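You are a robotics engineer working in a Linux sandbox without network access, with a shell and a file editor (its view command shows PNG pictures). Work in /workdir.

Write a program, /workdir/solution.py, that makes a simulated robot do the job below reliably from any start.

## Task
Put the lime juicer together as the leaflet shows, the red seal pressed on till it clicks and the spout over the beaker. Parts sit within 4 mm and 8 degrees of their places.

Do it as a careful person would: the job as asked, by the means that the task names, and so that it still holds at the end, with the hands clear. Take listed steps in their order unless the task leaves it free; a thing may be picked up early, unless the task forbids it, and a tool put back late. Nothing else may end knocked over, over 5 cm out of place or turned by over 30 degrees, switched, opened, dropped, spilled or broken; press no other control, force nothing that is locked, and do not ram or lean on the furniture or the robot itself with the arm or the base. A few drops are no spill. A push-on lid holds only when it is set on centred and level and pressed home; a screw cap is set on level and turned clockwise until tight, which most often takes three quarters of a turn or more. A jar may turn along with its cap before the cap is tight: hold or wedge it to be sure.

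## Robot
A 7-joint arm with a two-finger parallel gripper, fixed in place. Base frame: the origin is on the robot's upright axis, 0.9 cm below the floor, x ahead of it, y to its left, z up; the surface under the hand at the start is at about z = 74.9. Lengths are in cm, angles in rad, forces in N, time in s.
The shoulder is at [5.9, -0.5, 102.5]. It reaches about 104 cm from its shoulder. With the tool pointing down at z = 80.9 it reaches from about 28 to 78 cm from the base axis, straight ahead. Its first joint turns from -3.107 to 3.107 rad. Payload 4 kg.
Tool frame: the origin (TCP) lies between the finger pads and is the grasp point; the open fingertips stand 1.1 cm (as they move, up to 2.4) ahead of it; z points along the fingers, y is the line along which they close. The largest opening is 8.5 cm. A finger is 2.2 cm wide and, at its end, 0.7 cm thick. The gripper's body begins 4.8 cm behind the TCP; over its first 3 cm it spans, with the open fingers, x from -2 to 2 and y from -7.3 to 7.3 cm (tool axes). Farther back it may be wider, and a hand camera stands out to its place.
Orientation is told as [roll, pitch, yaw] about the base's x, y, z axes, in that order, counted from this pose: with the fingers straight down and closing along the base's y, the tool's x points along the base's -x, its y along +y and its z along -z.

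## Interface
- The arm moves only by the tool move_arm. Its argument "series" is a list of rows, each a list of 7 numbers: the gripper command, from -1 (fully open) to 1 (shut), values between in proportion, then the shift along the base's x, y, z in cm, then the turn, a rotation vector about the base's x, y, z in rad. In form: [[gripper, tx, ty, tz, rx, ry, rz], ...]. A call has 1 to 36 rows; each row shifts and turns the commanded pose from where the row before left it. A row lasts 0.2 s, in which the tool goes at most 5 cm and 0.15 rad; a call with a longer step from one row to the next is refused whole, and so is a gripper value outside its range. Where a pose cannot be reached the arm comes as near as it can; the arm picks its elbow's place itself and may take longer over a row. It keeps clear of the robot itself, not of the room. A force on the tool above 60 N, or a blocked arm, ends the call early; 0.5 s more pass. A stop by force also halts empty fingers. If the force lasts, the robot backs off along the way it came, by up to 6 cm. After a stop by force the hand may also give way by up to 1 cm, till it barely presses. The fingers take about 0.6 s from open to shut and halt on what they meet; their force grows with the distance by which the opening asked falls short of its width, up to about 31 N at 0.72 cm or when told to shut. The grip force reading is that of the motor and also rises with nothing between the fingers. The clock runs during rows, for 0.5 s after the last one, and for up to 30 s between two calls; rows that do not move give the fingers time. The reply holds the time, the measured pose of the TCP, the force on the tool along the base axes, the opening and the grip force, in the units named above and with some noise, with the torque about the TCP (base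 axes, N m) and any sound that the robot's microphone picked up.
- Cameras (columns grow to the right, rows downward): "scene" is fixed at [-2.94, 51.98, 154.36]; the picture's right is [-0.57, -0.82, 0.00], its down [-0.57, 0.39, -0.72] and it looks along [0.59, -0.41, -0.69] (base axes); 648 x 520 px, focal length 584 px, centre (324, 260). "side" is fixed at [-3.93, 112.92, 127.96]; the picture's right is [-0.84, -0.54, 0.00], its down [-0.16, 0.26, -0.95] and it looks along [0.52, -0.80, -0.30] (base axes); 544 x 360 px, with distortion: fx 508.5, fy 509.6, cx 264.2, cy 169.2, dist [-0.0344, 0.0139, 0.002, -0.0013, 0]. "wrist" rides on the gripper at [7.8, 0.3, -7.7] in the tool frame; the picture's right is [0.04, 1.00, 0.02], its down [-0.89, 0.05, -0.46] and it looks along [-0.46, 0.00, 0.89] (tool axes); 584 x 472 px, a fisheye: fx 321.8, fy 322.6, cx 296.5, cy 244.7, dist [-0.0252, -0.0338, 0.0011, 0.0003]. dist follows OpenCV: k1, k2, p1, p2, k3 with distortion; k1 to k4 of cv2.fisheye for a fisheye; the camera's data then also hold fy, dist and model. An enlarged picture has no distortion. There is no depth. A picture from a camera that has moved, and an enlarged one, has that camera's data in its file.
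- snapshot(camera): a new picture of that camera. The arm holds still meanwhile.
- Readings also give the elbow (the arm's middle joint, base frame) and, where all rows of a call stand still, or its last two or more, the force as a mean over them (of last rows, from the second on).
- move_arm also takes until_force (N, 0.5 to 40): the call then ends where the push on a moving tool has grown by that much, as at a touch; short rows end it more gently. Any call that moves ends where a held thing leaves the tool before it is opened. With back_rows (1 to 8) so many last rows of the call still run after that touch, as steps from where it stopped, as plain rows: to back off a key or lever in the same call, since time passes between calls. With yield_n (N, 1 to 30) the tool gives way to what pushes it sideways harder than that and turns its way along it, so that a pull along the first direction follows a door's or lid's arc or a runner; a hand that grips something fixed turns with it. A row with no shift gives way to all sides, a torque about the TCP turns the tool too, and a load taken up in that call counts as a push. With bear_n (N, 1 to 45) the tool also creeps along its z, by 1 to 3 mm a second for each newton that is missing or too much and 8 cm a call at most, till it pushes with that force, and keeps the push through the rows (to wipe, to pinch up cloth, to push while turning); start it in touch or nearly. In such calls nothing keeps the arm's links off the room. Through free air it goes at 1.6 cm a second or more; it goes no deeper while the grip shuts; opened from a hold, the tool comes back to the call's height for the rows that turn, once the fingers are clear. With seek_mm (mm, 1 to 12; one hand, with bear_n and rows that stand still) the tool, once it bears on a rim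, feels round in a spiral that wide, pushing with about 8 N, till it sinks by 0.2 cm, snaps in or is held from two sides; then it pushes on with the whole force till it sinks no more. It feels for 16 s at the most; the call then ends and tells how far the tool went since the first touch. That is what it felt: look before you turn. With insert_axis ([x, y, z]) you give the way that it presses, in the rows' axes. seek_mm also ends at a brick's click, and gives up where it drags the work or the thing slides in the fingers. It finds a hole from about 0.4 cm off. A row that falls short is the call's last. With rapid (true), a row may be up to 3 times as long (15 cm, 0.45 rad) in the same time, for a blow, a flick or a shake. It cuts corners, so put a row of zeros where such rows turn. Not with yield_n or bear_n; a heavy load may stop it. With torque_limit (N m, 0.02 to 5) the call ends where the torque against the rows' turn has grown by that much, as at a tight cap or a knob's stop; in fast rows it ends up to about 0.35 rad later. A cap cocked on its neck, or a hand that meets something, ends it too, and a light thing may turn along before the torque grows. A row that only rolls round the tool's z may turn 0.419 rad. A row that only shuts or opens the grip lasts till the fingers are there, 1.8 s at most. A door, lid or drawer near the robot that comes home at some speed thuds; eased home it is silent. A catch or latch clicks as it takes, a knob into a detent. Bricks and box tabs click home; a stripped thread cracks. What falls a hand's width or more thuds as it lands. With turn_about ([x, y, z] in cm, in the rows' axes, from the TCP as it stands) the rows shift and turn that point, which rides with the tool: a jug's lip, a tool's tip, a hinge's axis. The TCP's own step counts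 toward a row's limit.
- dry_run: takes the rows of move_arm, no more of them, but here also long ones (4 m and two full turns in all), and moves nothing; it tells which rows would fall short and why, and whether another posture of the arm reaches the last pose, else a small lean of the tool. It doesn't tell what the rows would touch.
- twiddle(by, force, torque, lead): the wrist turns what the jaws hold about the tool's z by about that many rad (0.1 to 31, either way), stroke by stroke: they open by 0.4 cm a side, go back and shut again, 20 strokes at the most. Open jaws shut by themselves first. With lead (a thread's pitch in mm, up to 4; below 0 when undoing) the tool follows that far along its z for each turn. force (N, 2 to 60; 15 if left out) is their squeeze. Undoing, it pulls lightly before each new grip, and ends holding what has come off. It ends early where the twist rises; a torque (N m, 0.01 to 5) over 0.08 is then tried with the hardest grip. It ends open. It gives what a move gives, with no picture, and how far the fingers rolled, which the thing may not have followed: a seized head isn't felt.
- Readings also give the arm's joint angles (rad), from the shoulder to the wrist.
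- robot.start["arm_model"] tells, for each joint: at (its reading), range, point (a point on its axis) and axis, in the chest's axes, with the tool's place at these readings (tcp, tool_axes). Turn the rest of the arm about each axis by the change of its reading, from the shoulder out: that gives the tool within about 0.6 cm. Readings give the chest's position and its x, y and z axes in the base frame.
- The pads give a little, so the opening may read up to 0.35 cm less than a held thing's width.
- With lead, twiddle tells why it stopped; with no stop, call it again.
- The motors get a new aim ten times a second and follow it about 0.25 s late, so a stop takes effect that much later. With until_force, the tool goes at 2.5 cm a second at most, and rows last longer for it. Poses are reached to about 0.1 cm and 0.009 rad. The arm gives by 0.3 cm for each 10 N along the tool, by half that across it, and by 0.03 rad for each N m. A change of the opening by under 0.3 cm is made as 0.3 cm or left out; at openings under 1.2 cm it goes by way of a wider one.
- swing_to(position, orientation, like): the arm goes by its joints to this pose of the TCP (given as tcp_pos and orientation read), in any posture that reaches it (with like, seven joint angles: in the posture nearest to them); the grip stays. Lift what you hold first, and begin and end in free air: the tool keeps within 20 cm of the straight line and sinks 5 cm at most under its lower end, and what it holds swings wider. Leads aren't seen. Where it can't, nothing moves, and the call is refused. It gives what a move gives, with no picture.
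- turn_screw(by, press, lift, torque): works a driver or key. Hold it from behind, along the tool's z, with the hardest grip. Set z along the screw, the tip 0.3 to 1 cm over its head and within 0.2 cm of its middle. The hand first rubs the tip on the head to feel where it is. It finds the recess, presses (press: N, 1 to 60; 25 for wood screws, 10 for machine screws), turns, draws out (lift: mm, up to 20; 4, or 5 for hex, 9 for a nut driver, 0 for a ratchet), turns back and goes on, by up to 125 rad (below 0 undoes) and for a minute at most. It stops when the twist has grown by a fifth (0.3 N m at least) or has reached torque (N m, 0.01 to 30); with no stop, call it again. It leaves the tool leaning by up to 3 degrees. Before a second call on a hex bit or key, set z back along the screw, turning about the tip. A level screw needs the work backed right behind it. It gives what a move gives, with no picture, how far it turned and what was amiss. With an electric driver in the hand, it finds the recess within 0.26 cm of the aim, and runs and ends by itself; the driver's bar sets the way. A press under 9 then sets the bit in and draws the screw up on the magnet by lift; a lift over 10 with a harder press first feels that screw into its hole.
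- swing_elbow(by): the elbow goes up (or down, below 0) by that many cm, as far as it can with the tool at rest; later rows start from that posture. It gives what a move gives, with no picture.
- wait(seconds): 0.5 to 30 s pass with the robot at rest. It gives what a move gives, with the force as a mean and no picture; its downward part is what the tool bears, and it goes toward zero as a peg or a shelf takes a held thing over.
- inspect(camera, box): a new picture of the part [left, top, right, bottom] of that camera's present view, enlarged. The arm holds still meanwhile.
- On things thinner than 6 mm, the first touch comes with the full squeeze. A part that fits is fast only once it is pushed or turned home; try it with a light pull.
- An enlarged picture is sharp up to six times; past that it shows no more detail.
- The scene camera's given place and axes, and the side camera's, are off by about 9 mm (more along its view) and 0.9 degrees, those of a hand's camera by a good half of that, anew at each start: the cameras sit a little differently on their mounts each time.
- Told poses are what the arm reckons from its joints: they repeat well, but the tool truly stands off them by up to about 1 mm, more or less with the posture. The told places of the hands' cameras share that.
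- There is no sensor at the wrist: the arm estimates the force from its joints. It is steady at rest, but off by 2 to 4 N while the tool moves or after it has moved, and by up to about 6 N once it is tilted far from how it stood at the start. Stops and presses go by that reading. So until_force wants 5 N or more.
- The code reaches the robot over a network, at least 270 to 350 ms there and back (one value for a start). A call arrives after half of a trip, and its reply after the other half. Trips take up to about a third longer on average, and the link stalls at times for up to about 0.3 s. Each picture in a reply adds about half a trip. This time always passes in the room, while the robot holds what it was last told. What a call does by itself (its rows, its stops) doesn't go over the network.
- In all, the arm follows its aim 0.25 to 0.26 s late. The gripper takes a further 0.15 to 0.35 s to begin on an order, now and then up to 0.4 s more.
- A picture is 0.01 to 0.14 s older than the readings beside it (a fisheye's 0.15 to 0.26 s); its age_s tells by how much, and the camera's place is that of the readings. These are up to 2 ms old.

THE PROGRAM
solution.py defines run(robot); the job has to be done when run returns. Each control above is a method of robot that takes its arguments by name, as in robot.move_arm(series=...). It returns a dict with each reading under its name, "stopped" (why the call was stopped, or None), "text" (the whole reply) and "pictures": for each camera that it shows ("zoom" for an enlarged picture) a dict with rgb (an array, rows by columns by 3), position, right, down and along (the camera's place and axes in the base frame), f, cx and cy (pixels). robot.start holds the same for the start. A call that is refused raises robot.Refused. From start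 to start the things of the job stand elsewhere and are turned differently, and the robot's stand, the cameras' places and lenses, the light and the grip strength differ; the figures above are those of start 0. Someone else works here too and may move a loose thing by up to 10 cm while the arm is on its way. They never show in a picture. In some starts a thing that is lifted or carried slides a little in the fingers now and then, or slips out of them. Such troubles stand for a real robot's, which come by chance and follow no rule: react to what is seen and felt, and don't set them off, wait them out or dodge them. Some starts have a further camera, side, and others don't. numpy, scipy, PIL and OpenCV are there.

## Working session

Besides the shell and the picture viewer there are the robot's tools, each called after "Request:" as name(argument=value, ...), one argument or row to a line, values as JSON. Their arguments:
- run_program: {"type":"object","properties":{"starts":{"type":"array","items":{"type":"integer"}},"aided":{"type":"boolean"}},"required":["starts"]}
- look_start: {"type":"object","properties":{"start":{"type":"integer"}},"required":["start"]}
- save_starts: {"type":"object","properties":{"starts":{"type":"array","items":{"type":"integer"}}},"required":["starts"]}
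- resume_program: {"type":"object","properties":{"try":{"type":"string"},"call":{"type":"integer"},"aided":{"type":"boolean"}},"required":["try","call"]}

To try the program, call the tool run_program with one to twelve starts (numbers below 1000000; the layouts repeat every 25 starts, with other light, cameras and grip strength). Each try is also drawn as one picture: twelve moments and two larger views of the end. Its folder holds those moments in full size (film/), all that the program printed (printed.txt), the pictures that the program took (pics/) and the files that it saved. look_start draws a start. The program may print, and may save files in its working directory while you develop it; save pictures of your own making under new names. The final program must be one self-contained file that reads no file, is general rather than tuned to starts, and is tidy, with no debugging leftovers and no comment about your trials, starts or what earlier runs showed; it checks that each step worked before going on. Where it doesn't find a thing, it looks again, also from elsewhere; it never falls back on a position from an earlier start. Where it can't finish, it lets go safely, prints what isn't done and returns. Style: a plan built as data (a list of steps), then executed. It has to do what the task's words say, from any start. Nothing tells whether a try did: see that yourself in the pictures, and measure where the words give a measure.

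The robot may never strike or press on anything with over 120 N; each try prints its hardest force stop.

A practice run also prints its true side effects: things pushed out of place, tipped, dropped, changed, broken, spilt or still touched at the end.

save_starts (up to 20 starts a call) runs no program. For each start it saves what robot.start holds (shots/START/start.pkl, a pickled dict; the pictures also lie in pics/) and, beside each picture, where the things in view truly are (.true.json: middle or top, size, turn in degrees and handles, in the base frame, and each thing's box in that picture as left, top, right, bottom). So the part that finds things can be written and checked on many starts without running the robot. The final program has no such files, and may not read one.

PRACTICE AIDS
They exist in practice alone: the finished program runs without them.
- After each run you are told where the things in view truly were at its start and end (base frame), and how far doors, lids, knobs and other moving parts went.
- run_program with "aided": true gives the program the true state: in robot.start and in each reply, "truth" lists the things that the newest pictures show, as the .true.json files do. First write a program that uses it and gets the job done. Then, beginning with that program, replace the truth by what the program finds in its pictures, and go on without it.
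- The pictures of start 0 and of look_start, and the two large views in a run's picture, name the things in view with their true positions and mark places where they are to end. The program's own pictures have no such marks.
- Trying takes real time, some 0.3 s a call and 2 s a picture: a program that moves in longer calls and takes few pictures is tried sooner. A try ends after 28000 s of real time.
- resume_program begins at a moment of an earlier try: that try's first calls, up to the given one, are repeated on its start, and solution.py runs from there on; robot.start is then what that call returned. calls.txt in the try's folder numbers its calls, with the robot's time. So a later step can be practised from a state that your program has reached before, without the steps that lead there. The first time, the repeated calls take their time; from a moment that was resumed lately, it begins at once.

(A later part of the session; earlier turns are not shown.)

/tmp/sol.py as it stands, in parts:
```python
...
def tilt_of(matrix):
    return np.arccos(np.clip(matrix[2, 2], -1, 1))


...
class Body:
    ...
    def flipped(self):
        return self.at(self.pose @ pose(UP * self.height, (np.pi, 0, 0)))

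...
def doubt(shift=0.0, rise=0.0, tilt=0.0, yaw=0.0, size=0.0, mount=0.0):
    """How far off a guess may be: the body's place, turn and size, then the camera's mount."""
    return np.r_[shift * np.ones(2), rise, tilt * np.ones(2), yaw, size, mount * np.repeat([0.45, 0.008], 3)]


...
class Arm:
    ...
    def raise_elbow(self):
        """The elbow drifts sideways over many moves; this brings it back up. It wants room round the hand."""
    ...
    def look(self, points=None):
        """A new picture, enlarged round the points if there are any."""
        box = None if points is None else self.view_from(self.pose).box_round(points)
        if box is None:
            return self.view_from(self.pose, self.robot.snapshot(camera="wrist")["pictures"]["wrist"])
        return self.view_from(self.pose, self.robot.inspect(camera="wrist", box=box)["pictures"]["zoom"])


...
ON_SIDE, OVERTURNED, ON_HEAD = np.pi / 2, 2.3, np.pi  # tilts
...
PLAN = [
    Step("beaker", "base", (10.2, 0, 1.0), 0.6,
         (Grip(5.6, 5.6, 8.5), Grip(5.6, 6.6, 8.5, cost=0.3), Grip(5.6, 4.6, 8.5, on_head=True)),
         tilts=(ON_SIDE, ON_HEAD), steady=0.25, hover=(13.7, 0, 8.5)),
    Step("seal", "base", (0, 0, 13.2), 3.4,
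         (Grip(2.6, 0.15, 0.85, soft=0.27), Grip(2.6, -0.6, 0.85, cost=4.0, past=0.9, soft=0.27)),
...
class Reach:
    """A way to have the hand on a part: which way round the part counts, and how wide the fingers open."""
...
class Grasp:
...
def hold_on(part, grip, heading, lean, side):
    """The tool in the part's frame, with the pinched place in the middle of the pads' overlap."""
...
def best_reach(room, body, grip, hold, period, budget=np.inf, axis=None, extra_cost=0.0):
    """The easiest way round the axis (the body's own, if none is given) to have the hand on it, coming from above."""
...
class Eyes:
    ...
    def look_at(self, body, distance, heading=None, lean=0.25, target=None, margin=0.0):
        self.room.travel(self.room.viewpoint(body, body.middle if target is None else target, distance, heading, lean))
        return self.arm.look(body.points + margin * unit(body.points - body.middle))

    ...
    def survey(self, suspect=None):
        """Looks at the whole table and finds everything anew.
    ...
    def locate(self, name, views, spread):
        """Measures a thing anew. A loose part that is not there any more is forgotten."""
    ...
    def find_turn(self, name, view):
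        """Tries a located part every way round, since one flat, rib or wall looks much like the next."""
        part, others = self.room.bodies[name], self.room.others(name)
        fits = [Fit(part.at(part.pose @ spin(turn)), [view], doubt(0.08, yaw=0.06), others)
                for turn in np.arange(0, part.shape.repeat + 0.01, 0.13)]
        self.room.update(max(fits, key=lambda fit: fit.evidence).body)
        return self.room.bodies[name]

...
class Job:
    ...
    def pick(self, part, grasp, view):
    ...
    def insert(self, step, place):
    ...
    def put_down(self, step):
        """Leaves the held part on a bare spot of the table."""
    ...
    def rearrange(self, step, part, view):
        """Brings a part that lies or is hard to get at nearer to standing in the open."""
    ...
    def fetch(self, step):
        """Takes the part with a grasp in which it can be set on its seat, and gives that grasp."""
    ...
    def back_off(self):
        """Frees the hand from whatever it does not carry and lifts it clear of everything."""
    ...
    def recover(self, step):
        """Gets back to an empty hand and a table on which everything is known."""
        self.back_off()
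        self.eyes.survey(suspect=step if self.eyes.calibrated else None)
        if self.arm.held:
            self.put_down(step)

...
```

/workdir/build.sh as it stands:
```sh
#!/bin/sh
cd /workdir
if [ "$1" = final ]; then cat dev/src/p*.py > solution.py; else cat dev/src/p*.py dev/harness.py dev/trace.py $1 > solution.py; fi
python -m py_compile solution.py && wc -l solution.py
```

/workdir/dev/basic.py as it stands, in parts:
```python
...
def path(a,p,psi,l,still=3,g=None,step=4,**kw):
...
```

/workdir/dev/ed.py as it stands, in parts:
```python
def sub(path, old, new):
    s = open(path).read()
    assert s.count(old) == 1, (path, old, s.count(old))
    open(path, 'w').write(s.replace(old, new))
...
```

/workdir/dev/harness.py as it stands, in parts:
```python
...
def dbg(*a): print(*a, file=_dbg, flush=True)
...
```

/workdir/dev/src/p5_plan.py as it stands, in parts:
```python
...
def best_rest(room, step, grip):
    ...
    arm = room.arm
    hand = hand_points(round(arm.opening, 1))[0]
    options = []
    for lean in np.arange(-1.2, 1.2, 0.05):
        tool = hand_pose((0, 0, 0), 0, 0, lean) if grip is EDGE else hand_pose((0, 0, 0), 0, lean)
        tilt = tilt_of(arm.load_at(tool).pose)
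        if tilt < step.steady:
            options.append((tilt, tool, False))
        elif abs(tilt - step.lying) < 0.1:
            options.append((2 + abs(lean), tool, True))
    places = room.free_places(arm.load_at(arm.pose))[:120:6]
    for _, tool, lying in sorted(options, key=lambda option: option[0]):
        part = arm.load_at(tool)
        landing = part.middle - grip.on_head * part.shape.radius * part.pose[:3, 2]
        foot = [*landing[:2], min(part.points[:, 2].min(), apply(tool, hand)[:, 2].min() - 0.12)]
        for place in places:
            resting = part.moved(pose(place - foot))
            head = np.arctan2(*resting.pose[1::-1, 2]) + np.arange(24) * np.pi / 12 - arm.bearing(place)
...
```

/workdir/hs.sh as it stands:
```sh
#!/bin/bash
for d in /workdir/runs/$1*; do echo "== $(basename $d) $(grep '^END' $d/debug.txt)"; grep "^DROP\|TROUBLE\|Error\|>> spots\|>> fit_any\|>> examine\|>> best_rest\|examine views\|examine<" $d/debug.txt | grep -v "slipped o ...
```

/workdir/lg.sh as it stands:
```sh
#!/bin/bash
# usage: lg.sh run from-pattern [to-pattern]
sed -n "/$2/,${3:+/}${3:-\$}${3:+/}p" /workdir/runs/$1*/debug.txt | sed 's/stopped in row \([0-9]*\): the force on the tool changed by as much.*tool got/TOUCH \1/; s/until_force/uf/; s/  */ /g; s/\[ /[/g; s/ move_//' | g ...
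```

```bash
cd /workdir && python - <<'E'
import sys; sys.path.insert(0,'dev')
from ed import *
sub(p5,'''        elif abs(tilt - step.lying) < 0.1:
            options.append((2 + abs(lean), tool, True))''','''        elif min(abs(tilt - step.lying), ON_HEAD - tilt) < 0.1:
            options.append((1 + tilt + abs(lean), tool, True))''')
E
python dev/t_flip.py coupling | sed -n 10p; ./build.sh; cat dev/src/p2_vision.py dev/src/p3_search.py
```

```text
9 coupling [ 42. -13.  75.] ('cost 3.1', 4.0, array([-0.37, 39.11, 76.81,  1.96,  0.65,  0.  ])) 0.1s rest [-0.37 51.49 77.03 -1.2   0.55  0.  ] tilt 3.04 4.0 1.5s
2070 solution.py


# ---------------------------------------------------------------- pictures

DIRECTIONS = 8  # edge directions that are told apart
LEAST_SPAN = 14.0  # an enlarged picture shows at least this much of the scene


class View:
    """A picture of the hand camera. `mount` (shift, turn) corrects its told place and is shared by all views."""

    def __init__(self, picture, mount):
        self.rgb = np.asarray(picture["rgb"], np.uint8)
        self.size = np.array(self.rgb.shape[1::-1])
        self.focal = np.array([picture["f"], picture.get("fy", picture["f"])])
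        self.centre = np.array([picture["cx"], picture["cy"]]) - 0.5
        self.model, self.dist = picture.get("model"), picture.get("dist")
        axes = np.c_[picture["right"], picture["down"], picture["along"]]
        self.told = pose(picture["position"], Rotation.from_matrix(axes).as_rotvec())
        self.mount = mount
        self.tool = self.opening = self.held = None  # what the hand hides
        self._edge_gaps = None

    @property
    def pose(self):
        return self.told @ pose(self.mount[:3], self.mount[3:])

    def pixels(self, local):
        """Pixels of points given in the camera's frame."""
        flat = local[..., :2] / np.maximum(local[..., 2:], 1e-3)
        if self.model == "fisheye":
            radius = np.hypot(flat[..., 0], flat[..., 1]) + 1e-9
            angle = np.arctan(radius)
            flat = flat * (angle * np.polyval([*self.dist[::-1], 1], angle ** 2) / radius)[..., None]
        elif self.model:
            flat = flat * np.polyval([*self.dist[1::-1], 1], np.minimum((flat ** 2).sum(-1), 3))[..., None]
        return flat * self.focal + self.centre

    def project(self, points):
        return self.pixels(unapply(self.pose, points))

    def frames(self, pixels):
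        """Which pixels lie well inside the picture and inside a fisheye's circle."""
        inside = ((pixels > 4) & (pixels < self.size - 5)).all(-1)
        if self.model == "fisheye":
            inside &= np.linalg.norm(pixels - self.centre, axis=-1) < 0.535 * self.size[0]
        return inside

    def shows(self, points, bodies=()):
        """Which points are in the picture and hidden neither by the hand nor by the bodies."""
        eye = self.pose[:3, 3]
        seen = self.frames(self.project(points))
        local = unapply(self.tool, points)
        rays = unapply(self.tool, eye) - local
        for low, high in finger_boxes(self.opening) + HOUSING[:2]:
            enter, leave = ray_spans(local, rays, np.subtract(low, 0.12), np.add(high, 0.12))
            seen &= leave < enter
        for body in bodies:
            seen[seen] = ~body.hides(points[seen], eye)
        if self.held and self.held.name not in [body.name for body in bodies]:
            column, row = self.project(points[seen]).astype(int).T
            seen[seen] = self.cover([self.held])[row, column] == 0
        return seen

    def cover(self, bodies, trunk=False):
        """A mask of the pixels that the bodies, or only their round trunks, take up."""
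        mask = np.zeros(self.rgb.shape[:2], np.float32)
        for body in bodies:
            for solid in body.shape.solids[:1 if trunk else None]:
                pixels = self.project(body.to_world(np.concatenate(list(solid.edges(UP * 99)))[:, 0]))
                if solid.opaque and self.frames(pixels).any():
                    cv2.fillConvexPoly(mask, cv2.convexHull(np.clip(pixels, -2000, 2000).astype(np.int32)), 1)
        return mask

    def box_round(self, points):
        """The box to enlarge so that it shows the points, or None if they are out of sight."""
        local = unapply(self.pose, points[self.frames(self.project(points))])
        if len(local) < 10:
            return None
        flat = local[:, :2] / local[:, 2:]
        margin = np.maximum(0.07, (LEAST_SPAN / local[:, 2].mean() - np.ptp(flat, axis=0)) / 2)
        (left, top), (right, bottom) = flat.min(0) - margin, flat.max(0) + margin
        corners = self.pixels(np.array([[[left, top, 1], [left, bottom, 1]], [[right, top, 1], [right, bottom, 1]]]))
        low = np.clip([corners[0, :, 0].max(), corners[:, 0, 1].max()], 0, self.size - 24)
        high = np.clip([corners[1, :, 0].min(), corners[:, 1, 1].min()], low + 24, self.size)
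        return [int(value) for value in (*low, *high)]

    @property
    def edge_gaps(self):
        """For each edge direction, every pixel's distance from the nearest such edge."""
        if self._edge_gaps is None:
            soft = cv2.GaussianBlur(self.rgb.astype(np.float32), (0, 0), 0.9)
            dx, dy = cv2.Sobel(soft, -1, 1, 0), cv2.Sobel(soft, -1, 0, 1)
            channel = (dx ** 2 + dy ** 2).argmax(2)[..., None]
            dx, dy = (np.take_along_axis(slope, channel, 2)[..., 0] for slope in (dx, dy))
            edges = cv2.Canny(dx.astype(np.int16), dy.astype(np.int16), 14, 32, L2gradient=True) > 0
            direction = np.arctan2(dy, dx) / np.pi * DIRECTIONS
            self._edge_gaps = np.stack([cv2.distanceTransform(
                np.uint8(~(edges & (abs(wrap(direction - k, DIRECTIONS)) < 0.9))), cv2.DIST_L2, 3)
                for k in range(DIRECTIONS)]).clip(0, 999).astype(np.float16)
        return self._edge_gaps

    def nearest_edges(self, pixels, normals, reach):
        """Offset along its normal and strength (0 to 1) of the likeliest edge near each pixel."""
        offsets = np.arange(-np.ceil(2.5 * reach) - 3, np.ceil(2.5 * reach) + 3.1, 0.5)
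        image, along = self.rgb.astype(np.float32), normals[:, ::-1] * [1, -1]
        colours = 0
        for shift in (-2, -0.7, 0.7, 2):
            spots = (pixels + shift * along)[:, None] + offsets[:, None] * normals[:, None]
            colours = colours + cv2.remap(image, spots.astype(np.float32), None, cv2.INTER_LINEAR,
                                          borderMode=cv2.BORDER_REPLICATE) / 4
        slope = 2 * np.linalg.norm(gaussian_filter1d(colours, 1.4, axis=1, order=1), axis=2)
        left, middle, right = slope[:, :-2], slope[:, 1:-1], slope[:, 2:]
        strength = ((middle > left) & (middle >= right)) * middle ** 2 / (middle ** 2 + 7.0 ** 2)
        best = np.arange(len(pixels)), (strength * np.exp(-0.5 * (offsets[1:-1] / reach) ** 2)).argmax(1)
        between = (left[best] - right[best]) / (left[best] - 2 * middle[best] + right[best] - 1e-6)
        return offsets[1:-1][best[1]] + 0.25 * np.clip(between, -1, 1), strength[best]


# ---------------------------------------------------------------- fitting a body to pictures

LEAST_MATCH = 0.33


def doubt(shift=0.0, rise=0.0, tilt=0.0, yaw=0.0, size=0.0, mount=0.0):
    """How far off a guess may be: the body's place, turn and size, then the camera's mount."""
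    return np.r_[shift * np.ones(2), rise, tilt * np.ones(2), yaw, size, mount * np.repeat([0.45, 0.008], 3)]


class Outline:
    """The edges that one view shows of a body and its riders. Those against a background count the most."""

    def __init__(self, view, body, riders, others):
        self.view = view
        samples = np.concatenate([member.edges(view.pose[:3, 3]) for member in (body, *riders)])
        samples = samples[view.shows(samples[:, 0], [body, *riders, *others])]
        self.points = body.to_local(samples[:, 0])
        pixels = view.project(samples[:, 0])
        tangent, face_a, face_b = (100 * (view.project(samples[:, 0] + samples[:, k] / 100) - pixels)
                                   for k in (1, 2, 3))
        self.normals = unit(tangent)[:, ::-1] * [1, -1]
        side_a, side_b = (face_a * self.normals).sum(1), (face_b * self.normals).sum(1)
        self.weights = np.where(side_a * side_b > 0, 1, np.where(np.minimum(abs(side_a), abs(side_b)) > 3, 0.5, 0.1))
        angles = np.arctan2(self.normals[:, 1], self.normals[:, 0])
        self.directions = np.round(angles / np.pi * DIRECTIONS).astype(int) % DIRECTIONS


class Fit:
    """Moves a guessed body and what rides on it, within its doubt, until its edges lie on those of the pictures.

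    `body` is the result, `match` the share of its edges that the pictures bear out (`worst`: that of
    the worst picture), `seen` how many edge samples were in sight and `mount_change` the camera's correction.
    """

    def __init__(self, guess, views, spread, others=(), riders=(), pivot=None):
        self.guess, self.views, self.others, self.riders = guess, views, others, riders
        self.pivot = guess.pose @ pose(UP * guess.height / 2) if pivot is None else pivot
        self.basis = np.diag(spread)[(spread > 0) & ((np.arange(len(spread)) != 5) | (guess.shape.repeat > 0))]
        self.body, self.mount_change = guess, np.zeros(6)
        self.match = self.worst = 0.0
        state = np.zeros(len(self.basis))
        if not self._trace(state):
            return
        starts = [state, *self._search(state)]
        state = max((self._settle(start, (3, 2, 1.4, 1)) for start in starts), key=self._merit)
        if not self._trace(state):
            return
        state = self._settle(state, (1.6, 1.2, 1, 1))
        self.body, self.mount_change = self._unpack(state)
        matched = np.split(self._matched(state), np.cumsum([len(o.points) for o in self.outlines[:-1]], dtype=int))
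        self.match = sum(map(np.sum, matched)) / self.seen
        self.worst = min((own.sum() + 5) / (o.weights.sum() + 5) for own, o in zip(matched, self.outlines))

    @property
    def evidence(self):
        """Grows with each edge sample that is borne out and shrinks with each that is not."""
        return (self.match - LEAST_MATCH) * self.seen

    def _unpack(self, state):
        change = state @ self.basis
        moved = self.pivot @ pose(change[:3], change[3:6]) @ inverse(self.pivot) @ self.guess.pose
        return Body(self.guess.name, moved, self.guess.scale * (1 + change[6])), change[7:]

    def _trace(self, state):
        body = self._unpack(state)[0]
        riders = [rider.moved(body.pose @ inverse(self.guess.pose)) for rider in self.riders]
        outlines = [Outline(view, body, riders, self.others) for view in self.views]
        self.outlines = [outline for outline in outlines if len(outline.points)]
        self.seen = sum(outline.weights.sum() for outline in self.outlines)
        return self.seen >= 12

    def _pixels(self, state):
        body, change = self._unpack(state)
        mount = self.views[0].mount + change
        mount = pose(mount[:3], mount[3:])
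        return [o.view.pixels(unapply(o.view.told @ mount, body.to_world(o.points))) for o in self.outlines]

    def _linearise(self, state):
        """Each outline's pixels and how they move with the state."""
        pixels = self._pixels(state)
        nudged = [self._pixels(state + 1e-3 * step) for step in np.eye(len(state))]
        return pixels, [np.stack([n[k] - own for n in nudged], -1) / 1e-3 for k, own in enumerate(pixels)]

    def _edges(self, pixels, reach):
        found = [o.view.nearest_edges(own, o.normals, reach) for o, own in zip(self.outlines, pixels)]
        offsets, strengths = np.concatenate(found, 1)
        return offsets, strengths * np.concatenate([o.weights for o in self.outlines])

    def _matched(self, state):
        offsets, weights = self._edges(self._pixels(state), 1.2)
        return weights * np.exp(-0.5 * (offsets / 1.2) ** 2)

    def _merit(self, state):
        return self._matched(state).sum() / self.seen - 0.002 * state @ state

    def _search(self, state):
        """A few good, distinct starting states, from a swarm that closes in on the pictures' edges."""
        random = np.random.default_rng(0)
        pixels, slopes = self._linearise(state)
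        motion = np.concatenate([np.einsum("nd,ndk->nk", o.normals, s) for o, s in zip(self.outlines, slopes)])
        stiffness = motion.T @ motion / len(motion)
        picks = [random.random(len(o.weights)) < o.weights * 260 / self.seen for o in self.outlines]
        swarm = random.normal(size=(2500, len(state)))
        for reach in np.geomspace(np.clip(np.sqrt(np.trace(stiffness)) / 3, 2, 10), 1.3, 7):
            score = 0
            for outline, own, slope, pick in zip(self.outlines, pixels, slopes, picks):
                spots = own[pick, :, None] + slope[pick] @ swarm.T + 0.5
                column, row = (np.clip(spots[:, k], 0, outline.view.size[k] - 1).astype(int) for k in (0, 1))
                gaps = outline.view.edge_gaps[outline.directions[pick, None], row, column].astype(np.float32)
                score = score + (1 / (1 + (gaps / reach) ** 2)).sum(0)
            score = score / max(sum(map(np.sum, picks)), 1) - 0.002 * (swarm ** 2).sum(1)
            ranked, leaders = swarm[np.argsort(-score)[:300]], []
            while len(ranked) and len(leaders) < 20:
                leaders.append(ranked[0])
                apart = ranked - ranked[0]
                ranked = ranked[((apart @ stiffness) * apart).sum(1) > reach ** 2]
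            scatter = np.linalg.inv(stiffness * len(state) / (1.5 * reach) ** 2 + 4 * np.eye(len(state)))
            parents = np.array(leaders)[(random.random(900) ** 2 * len(leaders)).astype(int)]
            swarm = np.r_[leaders, parents + random.normal(size=parents.shape) @ np.linalg.cholesky(scatter).T]
        return state + leaders[:4]

    def _settle(self, state, reaches):
        """Robust least squares on the distances to the nearest edges."""
        for reach in reaches:
            pixels, slopes = self._linearise(state)
            motion = np.concatenate([np.einsum("nd,ndk->nk", o.normals, s) for o, s in zip(self.outlines, slopes)])
            offsets, weights = self._edges(pixels, reach)
            step = np.zeros(len(state))
            for _ in range(5):
                weighted = motion.T * (weights / (1 + ((offsets - motion @ step) / reach) ** 2) ** 2)
                step = np.linalg.solve(weighted @ motion + 2 * np.eye(len(state)), weighted @ offsets - 2 * state)
            state = state + step
        return state


# ---------------------------------------------------------------- finding things on the table

# What marks each thing from above: (cue, height, inner radius, outer radius). The plainest to see come first.
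MARKS = {
    "base": [("edge", 13.4, 6.0, 6.8), ("dark", 13.15, 0.4, 1.1), ("pale", 12, 2.5, 5.0)],
    "beaker": [("edge", 8.5, 2.5, 3.0), ("edge", 8.5, 2.5, 3.0), ("grey", 8.5, 0, 2.3), ("edge", 0.1, 2.55, 3.05)],
    "bowl": [("edge", 4.17, 5.6, 6.1), ("edge", 2.58, 1.4, 1.9), ("grey", 4.17, 2.5, 5.2)],
    "lid": [("edge", 0.9, 5.85, 6.35), ("dark", 3.4, 0, 1.0), ("pale", 1, 3.0, 5.6)],
    "sieve": [("edge", 2, 5.7, 6.2), ("edge", 0.2, 1.85, 2.35), ("dark", 2, 3.8, 5.6)],
    "guard": [("edge", 4.93, 5.6, 6.1), ("edge", 0.1, 5.6, 6.1), ("green", 2.5, 5.65, 6.05)],
    "cone": [("green", 1.5, 0, 2.3), ("green", 1.5, 1.5, 2.4), ("edge", 1.0, 2.6, 3.1)],
    "coupling": [("edge", 3.1, 0.35, 0.8), ("edge", 3.0, 0.85, 1.35), ("pale", 3.1, 0.65, 1.0), ("pale", 1.2, 0, 0.9)],
    "seal": [("red", 0.7, 0.7, 1.2), ("red", 0.7, 0.7, 1.2), ("edge", 0.5, 1.1, 1.6)],
}
# The colour by which a part shows however it lies, and the radius of that patch.
PATCHES = {"beaker": ("grey", 3.0), "bowl": ("grey", 5.0), "lid": ("pale", 5.0), "sieve": ("dark", 5.5),
           "guard": ("green", 6.5), "cone": ("green", 2.2), "coupling": ("pale", 1.1), "seal": ("red", 1.1)}
# Where the base's tray and the bowl's spout stand out: (from radius, to radius, height).
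NOSES = {"base": (7.8, 13.3, 0.8), "bowl": (6.6, 9.0, 0.9)}
GRID = 0.25
AREA = np.stack(np.meshgrid(np.arange(20, 108, 1.0), np.arange(-76, 60, 1.0), [0.0], indexing="ij"), -1)[:, :, 0]


def sample(image, pixels):
    return cv2.remap(image, pixels.astype(np.float32), None, cv2.INTER_LINEAR)


def finer(image):
    return cv2.resize(image.astype(np.float32), None, fx=1 / GRID, fy=1 / GRID)


def colour_cues(rgb, wood):
    """How red, green, dark, pale and grey each pixel is (0 to 1), judged against the table's colour."""
    own = np.log(rgb.astype(np.float32) + 8)
    red, green, blue = np.moveaxis(own - np.log(wood + 8, dtype=np.float32), -1, 0)
    cues = {"red": np.minimum(red - green, 2 * (red - blue) + 0.2) / 0.25 - 0.2,
            "green": np.minimum((green - red) / 0.12 - 0.2, (own[..., 1] - own[..., 2]) / 0.2 - 1),
            "dark": -(red + green) / 0.7 - 0.3,
            "pale": np.minimum(blue / 0.2 - 0.3, green / 0.15 + 1.5),
            "grey": (blue - red) / 0.15 - 0.4}
    return {name: np.clip(cue, 0, 1) for name, cue in cues.items()}


def changes(before, now):
    """How much each pixel differs (0 to 1) from all pixels near it in an earlier picture."""
    before, now = (np.log(cv2.blur(rgb, (3, 3)).astype(np.float32) + 16) for rgb in (before, now))
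    now -= np.median(now - before, (0, 1))
    near = np.ones((7, 7))
    return np.clip(np.maximum(now - cv2.dilate(before, near), cv2.erode(before, near) - now).max(2) / 0.08 - 0.5, 0, 1)


def ring_edges(image, kernel, angles):
    """How well the picture's edges run along the ring `kernel`, for each place of its centre."""
    dx, dy = (cv2.Sobel(image, cv2.CV_32F, *order, scale=1 / 8) for order in ((1, 0), (0, 1)))
    straight, skew = (dx ** 2 - dy ** 2).sum(2), (2 * dx * dy).sum(2)
    energy = np.hypot(straight, skew) + 6.0 ** 2
    return (cv2.filter2D(straight / energy, -1, kernel * np.cos(2 * angles))
            + cv2.filter2D(skew / energy, -1, kernel * np.sin(2 * angles)))


def peaks(scores, places, apart, count):
    """The best scores whose places lie well apart, each with its place."""
    scores = scores.copy()
    for _ in range(count):
        best = np.unravel_index(scores.argmax(), scores.shape)
        yield scores[best], places[best]
        scores[np.linalg.norm(places - places[best], axis=-1) < apart] = -1


class Survey:
    """Wide pictures of the table, and the likeliest places of things in them."""

    def __init__(self, views, earlier, room):
        self.views, self.earlier, self.room, woods = views, earlier, room, []
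        middle = AREA[20:62, 36:106].reshape(-1, 3) + UP * room.table
        for view in views:
            pixels = view.project(middle[view.shows(middle)])
            woods.append(np.median(sample(view.rgb, pixels[None]) if len(pixels) > 200 else view.rgb, (0, 1)))
        self.cues = [colour_cues(view.rgb, wood) for view, wood in zip(views, woods)]
        self.wood = np.median(woods, 0)

    def _chances(self, marks, others, slack):
        """For each place on the table, how well it shows the marks."""
        total = weight = 0
        for view, cues in zip(self.views, self.cues):
            score = shown = 0
            for cue, *sizes in marks:
                height, inner, outer = np.multiply(sizes, self.room.scale)
                plane = AREA + UP * (self.room.table + height)
                pixels = finer(view.project(plane))
                x, y = np.meshgrid(*[np.arange(-(outer // GRID), outer // GRID + 1) * GRID] * 2)
                kernel = (np.hypot(x, y) >= inner) & (np.hypot(x, y) <= outer)
                kernel = kernel / kernel.sum()
                score += (ring_edges(sample(view.rgb, pixels), kernel, np.arctan2(y, x)) if cue == "edge"
                          else cv2.filter2D(sample(cues[cue], pixels), -1, kernel)) / len(marks)
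                shown += cv2.filter2D(finer(view.shows(plane)), -1, kernel) / len(marks)
            shown = shown ** 3 * (1 - sample(view.cover(others), pixels))
            total += shown * cv2.dilate(score, np.ones([2 * round(slack / GRID) + 1] * 2))
            weight += shown
        return cv2.GaussianBlur(total / (weight + 0.35), (0, 0), slack / GRID)

    def _yaws(self, body):
        """The likeliest directions of a tray or spout."""
        if body.name not in NOSES:
            return np.arange(0, body.shape.repeat + 0.01, 0.36)
        inner, outer, height = NOSES[body.name]
        angles = np.arange(0, 2 * np.pi, 0.04)
        points = body.to_world(np.array([circle(radius, height, angles) for radius in np.linspace(inner, outer, 5)]))
        shown = np.array([view.shows(points) * (1 - sample(view.cover([body], trunk=True), view.project(points)))
                          for view in self.views])
        grey = [sample(cues["grey"], view.project(points)) for view, cues in zip(self.views, self.cues)]
        scores = (((shown * grey).sum(0) + 0.05) / (shown.sum(0) + 0.1)).mean(0)
        scores = gaussian_filter1d(scores, 5 if body.name == "base" else 1.5, mode="wrap")
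        return [np.arctan2(y, x) for _, (x, y, _) in peaks(scores, circle(1, 0, angles), 0.4, 3)]

    def find(self, name, others, spread, riders=()):
        """How sure it is that the thing stands on the table, and where. Its riders' poses are given in its frame."""
        layers = [(name, 0)] + [(rider.name, rider.position[2] / rider.scale)
                                for rider in riders if np.hypot(*rider.position[:2]) < 1]
        marks = [(cue, level + height, *radii) for layer, level in layers[-2:] for cue, height, *radii in MARKS[layer]]
        chances = self._chances(marks, others, max(spread[0], GRID))
        places = finer(AREA) + UP * self.room.table
        best = (0.0, None)
        for chance, place in peaks(chances, places, 3.0, 4):
            if chance > max(0.25, best[0]):
                guess = Body(name, pose(place), self.room.scale)
                for matrix in [guess.pose @ spin(yaw) for yaw in self._yaws(guess)]:
                    fit = Fit(guess.at(matrix), self.views, spread, others, [rider.moved(matrix) for rider in riders])
                    best = max(best, ((chance + fit.match) / 2, fit.body), key=lambda pair: pair[0])
        return best

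    def spots(self, name, others):
        """The likeliest points at which the part's colour has appeared since earlier pictures from the same places."""
        cue, radius = PATCHES[name]
        alike = [body for body in others if cue not in ("red", "green") or PATCHES.get(body.name, [""])[0] == cue]
        for view, cues, before in zip(self.views, self.cues, self.earlier):
            cues["new"] = cues[cue] * (0.25 + 0.75 * changes(before.rgb, view.rgb)) * (1 - 0.6 * view.cover(alike))
        places, chances = [], []
        for height in (1.2, 3.2, 5.5, (self.room.skyline - self.room.table) / self.room.scale - 1.5):
            places.append(finer(AREA) + UP * (self.room.table + height * self.room.scale))
            patch, rim = (self._chances([("new", height, *radii)], [], GRID)
                          for radii in ((0, radius), (1.6 * radius, 2 * radius)))
            chances.append(patch - rim)
        return [place for chance, place in peaks(np.array(chances), np.array(places), radius + 5, 3) if chance > 0.04]

    def find_leaflet(self):
        """The leaflet is the large pale card at the table's far side."""
        card = SHAPES["leaflet"].solids[0]
        rim = [(side, rise, side * 0.08, 0) for side in (1, -1) for rise in (0.1, 0.3, 0.5)]
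        rim += [(side, 0, 0, -0.05) for side in np.linspace(-0.9, 0.9, 7)]
        inside, outside = ((np.array(rim)[:, :2] + way * np.array(rim)[:, 2:]) @ [card.across, card.slope]
                           for way in (-1, 1))
        x, y, yaw = (grid.ravel() for grid in np.mgrid[58:104:1.0, -40:60:2.0, -0.42:0.43:0.06])
        places = np.c_[x, y, np.full(len(x), self.room.table)]
        turns = Rotation.from_rotvec(yaw[:, None] * UP).as_matrix()
        total = weight = 0
        for view, cues in zip(self.views, self.cues):
            pixels = [view.project(points @ turns.transpose(0, 2, 1) + places[:, None]).astype(int)
                      for points in (inside, outside)]
            shown = view.frames(pixels[0]) & view.frames(pixels[1])
            pale = [cues["pale"][spots[..., 1] * shown, spots[..., 0] * shown] for spots in pixels]
            total, weight = total + pale[0] - pale[1], weight + shown
        scores = (total / (weight + 0.7)).mean(1)
        best = scores.argmax()
        guess = Body("leaflet", pose(places[best], UP * yaw[best]), 1.0)
        return Fit(guess, self.views, doubt(shift=0.8, yaw=0.04, size=0.03)).body


def has_its_colour(part, view, wood):
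    mask = view.cover([part])
    return (mask * colour_cues(view.rgb, wood)[PATCHES[part.name][0]]).sum() >= 0.12 * mask.sum()


def fit_any_way(part, tilts, views, others):
    """The best fit of a part whose middle is about known, and which may lie at any of the tilts in any direction."""
    centred = pose(-UP * part.height / 2)
    guesses = [part.at(pose(part.middle, UP * direction) @ pose(turn=(0, tilt, 0)) @ centred) for tilt in tilts
               for direction in np.linspace(0, 2 * np.pi, int(15 * np.sin(tilt)) + 1, endpoint=False)]
    slack = 0.5 + part.shape.radius / 8
    fits = sorted((Fit(guess, views, doubt(slack, slack, 0.15, 0.15), others) for guess in guesses),
                  key=lambda fit: -fit.evidence)
    guesses = [fit.body.at(fit.body.pose @ spin(turn))
               for fit in fits[:3] for turn in np.arange(0, part.shape.repeat + 0.01, 0.36)]
    fits = [Fit(guess, views, doubt(0.2, 0.2, 0.06, 0.15), others) for guess in guesses]
    return max(fits, key=lambda fit: fit.evidence)
```

Request:
run_program(
  starts=[139],
  aided=true,
)

```text
start 139: the program ran to its end; ended at 591 s after 311 calls; force stops 0; side effects: none; picture: runs/028_start139/film.png
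truly, at the start (base frame, cm): juicer base middle [73.2, -6.0, 82.4], turned 123.0 degrees; juice beaker middle [54.5, -13.1, 78.5], turned 145.0 degrees; juice bowl middle [74.6, 20.6, 76.5], turned -54.0 degrees; pulp sieve middle [82.7, -28.2, 75.9], turned -131.0 degrees; drive coupling middle [46.8, -21.1, 76.0], turned -60.0 degrees; reamer cone middle [49.9, -3.8, 76.6], turned 46.0 degrees; splash guard middle [51.6, -36.0, 76.8], turned 70.0 degrees; juicer lid middle [52.9, 36.4, 76.1], turned 172.0 degrees; shaft seal middle [46.3, 1.8, 74.9], turned 23.0 degrees
truly, at the end (base frame, cm): juicer base middle [73.2, -6.0, 82.4], turned 123.0 degrees; juice beaker middle [69.8, -0.8, 79.5], turned 104.0 degrees; juice bowl middle [74.3, -7.5, 88.0], turned 124.0 degrees; pulp sieve middle [75.3, -9.0, 90.0], turned -97.0 degrees; drive coupling middle [75.1, -9.0, 89.6], turned -117.0 degrees; reamer cone middle [75.2, -8.9, 91.4], turned 123.0 degrees; splash guard middle [75.2, -8.9, 92.8], turned 135.0 degrees; juicer lid middle [75.2, -9.0, 96.2], turned 100.0 degrees; shaft seal middle [75.1, -8.9, 87.6], turned 70.0 degrees
The juicer is put together.
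```

```bash
cd /workdir && cat > dev/exp_head.py <<'E'
# ---- experiment: stand coupling and beaker on their heads, lay the cone, then let the job right them
def on_head(job, step):
    arm, room, eyes = job.arm, job.room, job.eyes
    for k in range(4):
        view = eyes.look_at(room.bodies[step.part], 22); arm.raise_elbow(); eyes.locate(step.part, [view], doubt(0.4, yaw=0.2)); part = eyes.find_turn(step.part, view)
        if tilt_of(part.pose) > 3: return True
        part = room.bodies[step.part] = part.flipped()
        loc = eyes.locate; eyes.locate = lambda name, *a: room.bodies[name]
        try: job.rearrange(step, part, view)
        finally: eyes.locate = loc
    return True
def lay(job, step):
    arm, room, eyes = job.arm, job.room, job.eyes
    view = eyes.look_at(room.bodies[step.part], 22); arm.raise_elbow(); eyes.locate(step.part, [view], doubt(0.4, yaw=0.2)); part = eyes.find_turn(step.part, view)
    grip = step.grips[0]
    reach, hold, lean = min([(best_reach(room, part, grip, h, step.period), h, l) for l in (.7, .6, .5) for h in [hold_on(part, grip, grip.heading, l, 0)]], key=lambda o: o[0].cost - 10 * o[2])
    if reach.cost == np.inf: return False
    job.pick(part, Grasp(grip, hold, reach, Reach(), 0), view)
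    job.put_down(replace(step, steady=-1, lying=1.5)); return True
def _run(robot):
    job = Job(robot); arm, room, eyes = job.arm, job.room, job.eyes
    for _ in range(3):
        try: eyes.survey(); break
        except Trouble: job.back_off()
    for step in [s for s in PLAN if s.part in ('coupling', 'beaker', 'cone')]:
        try:
            if not (lay if step.part == 'cone' else on_head)(job, step): continue
        except (Trouble, KeyError) as e: print('setup', step.part, str(e)[:60])
        for k in range(3):
            try:
                job.recover(step); dbg('DROP', step.part, 'tilt', TRUTH[step.part]['tilt']); t = TRUTH[step.part]['tilt']
                job.fetch(step); job.put_down(step); arm.look(); print(step.part, 'righted from', t, 'to', TRUTH[step.part]['tilt'], 'attempt', k); break
            except Trouble as e: print(step.part, str(e)[:60])
E
./build.sh dev/exp_head.py
```

```text
2103 solution.py
```

Request:
run_program(
  starts=[136,137,140,146],
  aided=true,
)

```text
start 136: the program ran to its end; ended at 914 s after 359 calls; force stops 0; side effects: none; picture: runs/029_start136/film.png
truly, at the start (base frame, cm): juicer base middle [56.2, 2.1, 81.9], turned -102.0 degrees; juice beaker middle [44.1, -13.7, 77.8], turned 91.0 degrees; juice bowl middle [60.8, 19.6, 75.7], turned 173.0 degrees; pulp sieve middle [64.3, -29.6, 75.1], turned -38.0 degrees; drive coupling middle [49.2, 18.2, 75.2], turned -121.0 degrees; reamer cone middle [34.2, -10.3, 75.8], turned 37.0 degrees; splash guard middle [37.0, -31.5, 76.1], turned 75.0 degrees; juicer lid middle [38.1, 42.5, 75.3], turned 129.0 degrees; shaft seal middle [55.2, 33.3, 74.0], turned -55.0 degrees
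truly, at the end (base frame, cm): juicer base middle [56.2, 2.1, 81.9], turned -102.0 degrees; juice beaker middle [54.0, -18.0, 77.8], turned 75.0 degrees; juice bowl middle [60.8, 19.6, 75.7], turned 173.0 degrees; pulp sieve middle [64.3, -29.6, 75.1], turned -38.0 degrees; drive coupling middle [48.0, 29.9, 75.2], turned 0.0 degrees; reamer cone middle [49.9, -28.0, 75.8], turned -30.0 degrees; splash guard middle [37.0, -31.5, 76.1], turned 75.0 degrees; juicer lid middle [38.1, 42.5, 75.3], turned 129.0 degrees; shaft seal middle [55.2, 33.3, 74.0], turned -55.0 degrees
beaker righted from 180 to 0 attempt 0
coupling righted from 180 to 0 attempt 0
setup cone no place to put the cone down
cone righted from 0 to 0 attempt 0

start 137: the program ran to its end; ended at 1124 s after 431 calls; force stops 0; side effects: the hand isn't clear of juicer motor; picture: runs/029_start137/film.png
truly, at the start (base frame, cm): juicer base middle [63.9, 5.3, 81.4], turned -37.0 degrees; juice beaker middle [45.9, -16.9, 77.3], turned -142.0 degrees; juice bowl middle [60.6, 33.0, 75.2], turned -113.0 degrees; pulp sieve middle [42.2, 37.2, 74.6], turned 12.0 degrees; drive coupling middle [49.3, -7.2, 74.7], turned 61.0 degrees; reamer cone middle [41.6, 13.7, 75.3], turned -102.0 degrees; splash guard middle [67.3, -19.4, 75.6], turned 34.0 degrees; juicer lid middle [41.9, -32.4, 74.8], turned 159.0 degrees; shaft seal middle [44.1, 8.6, 73.5], turned -146.0 degrees
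truly, at the end (base frame, cm): juicer base middle [63.9, 5.3, 81.4], turned -37.0 degrees; juice beaker middle [52.1, -19.9, 77.3], turned 39.0 degrees; juice bowl middle [60.6, 33.0, 75.2], turned -113.0 degrees; pulp sieve middle [42.2, 37.2, 74.6], turned 12.0 degrees; drive coupling middle [37.3, 30.6, 74.1], turned -86.0 degrees; reamer cone middle [52.0, 20.0, 75.3], turned 45.0 degrees; splash guard middle [67.3, -19.4, 75.6], turned 34.0 degrees; juicer lid middle [41.9, -32.4, 74.8], turned 159.0 degrees; shaft seal middle [44.1, 8.6, 73.5], turned -146.0 degrees; leaflet middle [89.9, 31.3, 85.4], turned -86.0 degrees
setup beaker the beaker has slipped out of the fingers
beaker the beaker has slipped out of the fingers
beaker the beaker has slipped out of the fingers
beaker righted from 90 to 0 attempt 2
setup coupling the coupling has slipped out of the fingers
coupling the hand cannot get at the coupling
coupling the hand cannot get at the coupling
coupling the hand cannot get at the coupling
cone righted from 132 to 0 attempt 0

start 140: the program ran to its end; ended at 1176 s after 455 calls; force stops 0; side effects: none; picture: runs/029_start140/film.png
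truly, at the start (base frame, cm): juicer base middle [64.6, -11.8, 82.6], turned -88.0 degrees; juice beaker middle [39.8, -27.3, 78.7], turned 110.0 degrees; juice bowl middle [55.5, 13.5, 76.7], turned 45.0 degrees; pulp sieve middle [51.4, -44.3, 76.2], turned 60.0 degrees; drive coupling middle [32.5, -2.0, 76.3], turned 70.0 degrees; reamer cone middle [43.4, -4.9, 76.9], turned -140.0 degrees; splash guard middle [36.3, 13.4, 77.1], turned 10.0 degrees; juicer lid middle [67.2, -38.2, 76.4], turned -66.0 degrees; shaft seal middle [59.1, -0.9, 75.2], turned 66.0 degrees
truly, at the end (base frame, cm): juicer base middle [64.6, -11.8, 82.6], turned -88.0 degrees; juice beaker middle [50.0, -28.0, 78.7], turned 10.0 degrees; juice bowl middle [55.5, 13.5, 76.7], turned 45.0 degrees; pulp sieve middle [51.4, -44.3, 76.2], turned 60.0 degrees; drive coupling middle [51.9, 25.9, 76.3], turned -60.0 degrees; reamer cone middle [50.1, -17.9, 76.9], turned -119.0 degrees; splash guard middle [36.3, 13.4, 77.1], turned 10.0 degrees; juicer lid middle [67.2, -38.2, 76.4], turned -66.0 degrees; shaft seal middle [59.1, -0.9, 75.2], turned 66.0 degrees
beaker the beaker is not where it was
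beaker the beaker is not where it was
beaker righted from 90 to 0 attempt 2
coupling righted from 180 to 0 attempt 0
cone righted from 132 to 0 attempt 0

start 146: the program ran to its end; ended at 1281 s after 497 calls; force stops 0; side effects: none; picture: runs/029_start146/film.png
truly, at the start (base frame, cm): juicer base middle [71.8, -4.0, 81.3], turned 35.0 degrees; juice beaker middle [62.7, -24.8, 77.3], turned 123.0 degrees; juice bowl middle [58.9, -42.8, 75.2], turned -80.0 degrees; pulp sieve middle [74.3, 18.2, 74.7], turned 84.0 degrees; drive coupling middle [48.3, -16.9, 74.7], turned -67.0 degrees; reamer cone middle [52.1, 7.8, 75.4], turned 17.0 degrees; splash guard middle [80.2, -28.7, 75.6], turned 44.0 degrees; juicer lid middle [55.1, 24.5, 74.9], turned 157.0 degrees; shaft seal middle [45.4, 5.5, 73.6], turned 8.0 degrees
truly, at the end (base frame, cm): juicer base middle [71.8, -4.0, 81.3], turned 35.0 degrees; juice beaker middle [53.9, -26.0, 77.3], turned 137.0 degrees; juice bowl middle [58.9, -42.8, 75.2], turned -80.0 degrees; pulp sieve middle [74.3, 18.2, 74.7], turned 84.0 degrees; drive coupling middle [55.9, -14.0, 74.7], turned -165.0 degrees; reamer cone middle [57.9, 4.0, 75.4], turned 0.0 degrees; splash guard middle [80.2, -28.7, 75.6], turned 44.0 degrees; juicer lid middle [55.1, 24.5, 74.9], turned 157.0 degrees; shaft seal middle [45.4, 5.5, 73.6], turned 8.0 degrees; leaflet middle [97.6, 17.2, 86.6], turned -87.0 degrees
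beaker righted from 180 to 0 attempt 0
coupling the coupling has slipped out of the fingers
coupling righted from 90 to 0 attempt 1
cone righted from 132 to 0 attempt 0
```

```bash
cd /workdir; N=60 ./hs.sh 029_start137 | grep -v "^examine\|spots" | tail -14; W=200 ./lg.sh 029_start140 'DROP beaker' 'DROP coupling' | grep -v '^ #\|>> find \|>> spots' | head -40
```

```text
FIT beaker examine views [69, 70, 71] m 0.77/0.73 n 434
FIT beaker examine views [69, 70, 71] m 0.73/0.68 n 264
best_rest tool [ 52. -19.95 80.72] [-0.52 0. -0. ] tilt 0.00
best_rest tool [50.67 25.81 76.14] [-0.26 -0.75 0. ] tilt 1.67
faw [79, 80]  m 0.83/0.79 [48.67 25.86 74.13] tilt 90 | truth [48.7, 25.9, 74.1] tilt 90
FIT coupling examine views [79, 80, 81] m 0.79/0.75 n 270
FIT coupling examine views [79, 80, 81] m 0.67/0.67 n 262
best_rest tool [54.68 21.36 75.64] [-0.79 1.05 0. ] tilt 0.00
faw [90, 91]  m 0.81/0.78 [37.25 30.54 74.03] tilt 90 | truth [37.3, 30.6, 74.1] tilt 90
FIT coupling examine views [90, 91, 92] m 0.74/0.74 n 263
FIT coupling examine views [90, 91, 92] m 0.67/0.61 n 262
DROP coupling tilt 90
!! TROUBLE the hand cannot get at the coupling
faw [99, 100]  m 0.74/0.73 [37.26 30.56 74.06] tilt 91 | truth [37.3, 30.6, 74.1] tilt 90
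DROP beaker tilt 180
>> fetch beaker cpu 45
FIT beaker locate<fetch views [32] m 0.56/0.57 n 161 d [0.01 0.09 -0.05] rot [0.3 -0.2 0. ] | vs truth [0.05 -0.01 -0.32]
>> find_turn | vs truth [0.05 -0.01 -0.32]
>> best_grasp cost 0.95 Grip(width=5.6, low=5.6, high=8.5, offset=0.0, cost=0.0, heading=1.5707963267948966, past=inf, soft=0.0, on_head=False) lean -0.00 pick [0.4 1.05 7.2 ] place [0.55 4.71 7.2 ]
>> pick cpu 46
FIT beaker locate<pick views [32, 33] m 0.30/0.08 n 316 d [0. 0. -0.] rot [0. -0. 0.] | vs truth [0.05 -0.01 -0.32]
!! TROUBLE the beaker is not where it was
>> recover beaker cpu 47
>> survey cpu 47
FIT base is_in_place<survey views [38, 37, 36, 35, 34] m 0.73/0.69 n 2007 d [0.03 -0.02 -0.01] rot [0. 0. 0.2] | vs truth [0.1 -0.03 -0. ] yaw 0.1
>> fit_any_way views [39, 40] from [52.08 -23.25 78.78] m 0.67/0.66 middle [52.07 -23.24 78.59] tilt 180 | truth [50.2, -28.0, 78.8] tilt 180
FIT beaker examine<search views [39, 40, 41] m 0.67/0.60 n 266 d [0.02 0.02 -0.01] rot [-0.4 0.3 -0. ] | vs truth [1.88 4.79 7.76]
FIT beaker examine<search views [39, 40, 41] m 0.50/0.50 n 495 d [-0.03 -0.03 -0.05] rot [-0.4 0.3 -0. ] | vs truth [1.84 4.72 -0.24]
>> examine middle [52.06 -23.25 78.58] tilt 179 | truth [50.2, -28.0, 78.8] tilt 180
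DROP beaker tilt 180
>> fetch beaker cpu 61
FIT beaker locate<fetch views [42] m 0.70/0.71 n 100 d [-0.01 0.01 0.01] rot [0.5 -0.2 -0. ] | vs truth [1.87 4.8 7.77]
>> find_turn | vs truth [1.87 4.8 7.77]
>> best_grasp None
>> best_grasp cost 1.27 Grip(width=5.6, low=4.6, high=8.5, offset=0.0, cost=0.0, heading=1.5707963267948966, past=inf, soft=0.0, on_head=True) lean -1.10 pick [1.27 3.67 7.2 ] place [0. 0. 8.5]
>> pick cpu 62
FIT beaker locate<pick views [42, 43] m 0.60/0.63 n 163 d [-0.04 0.01 -0.09] rot [-0. -0.2 0. ] | vs truth [1.83 4.81 7.67]
FIT beaker locate<pick views [44] m 0.84/0.85 n 67 d [0.01 -0.01 0.09] rot [-0.3 0.3 -0. ] | vs truth [1.84 4.81 7.77]
>> put_down beaker cpu 62
>> best_rest tool [49.99 -27.5 78.08] [-1.57 -0.4 0. ] tilt 1.64
>> release cpu 63
>> fit_any_way views [45, 46] from [49.99 -25.25 77.6 ] m 0.64/0.59 middle [49.73 -25.21 77.35] tilt 91 | truth [49.7, -25.2, 77.4] tilt 90
FIT beaker examine<search views [45, 46, 47] m 0.57/0.50 n 337 d [-0.02 0.02 -0.02] rot [0.3 -0. -0.2] | vs truth [0. -3.97 3.07]
FIT beaker examine<search views [45, 46, 47] m 0.51/0.47 n 379 d [0. 0.06 0.01] rot [-0.5 0. -0.1] | vs truth [0.04 4.03 3.02]
>> examine middle [49.72 -25.19 77.36] tilt 90 | truth [49.7, -25.2, 77.4] tilt 90
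FIT beaker locate<fetch views [48] m 0.50/0.52 n 108 d [-0.01 -0.07 0.1 ] rot [-0.1 0. 0. ] | vs truth [-0. -4.03 3.17]
>> find_turn | vs truth [-0. -4.03 3.17]
>> best_grasp None
>> best_grasp cost 4.30 Grip(width=5.6, low=5.6, high=8.5, offset=0.0, cost=0.0, heading=1.5707963267948966, past=inf, soft=0.0, on_head=False) lean -0.60 pick [1.9 1.57 7.2 ] place [0. 0. 8.5]
>> pick cpu 67
FIT beaker locate<pick views [48, 49] m 0.52/0.29 n 233 d [0.07 0.11 -0.19] rot [0.5 -0. 0.1] | vs truth [0.07 -3.92 2.98]
!! TROUBLE the beaker is not where it was
>> recover beaker cpu 68
>> survey cpu 68
```

```bash
cd /workdir && W=220 ./lg.sh 029_start137 'DROP coupling' 'cannot get' | grep -v '^ #\|>> find \|>> spots' | uniq -c | head -12; grep '^T' runs/029_start137/debug.txt | grep coupl; sed -n 1,40p dev/tools.py; sed -n 1,20p dev/t_lying.py
```

```text
      1 DROP coupling tilt 90
      1 >> fetch coupling cpu 122
      1 FIT coupling locate<fetch views [93] m 0.85/0.86 n 89 d [0.05 0. 0.18] rot [0.8 -1. -0.1] | vs truth [1.27 0.94 1.15] yaw 5.9
      1 >> find_turn | vs truth [1.27 0.94 1.15] yaw 5.8
      2 >> best_grasp None
      1 >> push_free coupling cpu 123
     33 >> best_grasp None
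      1 !! TROUBLE the hand cannot get at the coupling
      1 DROP coupling tilt 90
      1 >> fetch coupling cpu 143
      1 FIT coupling locate<fetch views [102] m 0.85/0.86 n 89 d [0.06 0.04 0.15] rot [0.8 -0.9 -0.1] | vs truth [1.28 0.98 1.14] yaw 6.1
      1 >> find_turn | vs truth [1.28 0.98 1.14] yaw -25.1
T {'name': 'drive coupling', 'centre': [37.3, 30.6, 74.1], 'size': [2.0, 2.3, 3.2], 'yaw': -86.0, 'tilt': 90, 'foot_top_z': [73.1, 75.1]}
import sys,glob,pickle,time,numpy as np,cv2
sys.path.insert(0,'/workdir/dev')
from basic import axes,tool_R
open('/tmp/sol.py','w').write(''.join(open(f).read() for f in sorted(glob.glob('/workdir/dev/src/p*.py'))))
sys.path.insert(0,'/tmp')
from sol import *
import sol
np.set_printoptions(precision=3,suppress=True,linewidth=200)
def mkview(l,mount):
    T=np.eye(4);T[:3,:3]=tool_R(l['ori']);T[:3,3]=l['tcp']; return View(l['pic'],T,l['w'],mount)
def tbody(n,t,s): return Body(n,pose([*t['c'][:2],t['z0']],UP*t['yaw']),s)
def draw(v,bodies,others=(),size=None):
    im=v.rgb.copy()
    for b in bodies:
        o=Outline(v,b,[],[x for x in list(bodies)+list(others) if x is not b]); o.pixels=v.project(b.to_world(o.points))
        if not len(o.points): continue
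        off,st=v.nearest_edges(o.pixels,o.normals,1.2)
        for u,w,d,s in zip(o.pixels,o.weights,off,st):
            if w>.2: cv2.circle(im,tuple(np.round(u*16).astype(int)),20 if w==1 else 10,(0,255,255) if abs(d)<1.2 and s>.3 else (255,0,255),-1,cv2.LINE_AA,4)
    im=np.pad(im,((0,584-im.shape[0]),(0,0),(0,0)))
    return im if size is None else cv2.resize(im,(size,size),interpolation=cv2.INTER_AREA)
def sheet(ims,cols,out='/tmp/a.png'):
    ims=list(ims);ims+=[ims[0]*0]*(-len(ims)%cols)
    cv2.imwrite(out,np.vstack([np.hstack(ims[i:i+cols]) for i in range(0,len(ims),cols)])[...,::-1])
def load(path,mount=None):
    L=pickle.load(open(path,'rb')); mount=np.zeros(6) if mount is None else mount
    V=[]
    for l in L['views']:
        v=View.__new__(View); v.held=None; v.__dict__.update(l['state']); v.held=v.held and Body(*v.held); v.rgb=cv2.imdecode(l['jpg'],1); v.mount=mount; v._edge_gaps=None
        v.tag=l['tag']; v.truth=l['truth']; v.logged_mount=l['mount']; V.append(v)
    return V,L
def truths(T):
    s=T['base']['size'][0]/20.8; A=axes(T.values())
    return {n:tbody(n,t,s) for n,t in A.items() if n in SHAPES and n!='leaflet'}
CAP={int(p.split('start')[1].split('/')[0]):p for p in sorted(glob.glob('/workdir/runs/0*_start1??/log.pkl')) if p.split('/')[3][:3] in('008','009','010')}
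def show(run,idx,cols=3,size=None,plain=False):
    V,L=load(glob.glob('/workdir/runs/%s*/log.pkl'%run)[0]); ims=[]
    for i in idx:
        v=V[i]; v.mount=L['views'][-1]['mount']; F={f[0]:Body(*f[:3]) for f in L['views'][i].get('fits',[])}
        im=draw(v,[] if plain else list(F.values()),size=size); cv2.putText(im,'%d %s'%(i,v.tag),(5,15),0,.5,(255,255,0),1); ims.append(im)
import sys; sys.path.insert(0,'/workdir/dev')
from tools import *
class FakeRobot:
    def __init__(s,n): s.start=pickle.load(open('/workdir/shots/%d/start.pkl'%n,'rb'))
def setup(run,idx,start):
    V,L=load(glob.glob('/workdir/runs/%s*/log.pkl'%run)[0])
    arm=Arm(FakeRobot(start%25)); room=Room(arm)
    H=L['views'][idx]['hunt']
    for b in H[1:]: room.bodies[b[0]]=Body(*b)
    f=L['views'][idx]['fits'][0]; part=Body(*f[:3]); room.bodies[part.name]=part
    room.table=room.bodies['base'].position[2]; room.scale=room.bodies['base'].scale
    return V,L,arm,room,part
if __name__=='__main__':
    V,L,arm,room,part=setup('018_start111',121,111)
    step=[s for s in PLAN if s.part==part.name][0]
    print(part.pose, room.table, arm.bearing(part.middle), {n:b.middle.round(1).tolist() for n,b in room.bodies.items()})
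    print(part.points[:,2].min()-room.table)
    for grip in step.grips:
      for lean in np.arange(-1.8,2.3,.15):
        hold=hold_on(grip,part.scale,grip.heading,lean,0)
```

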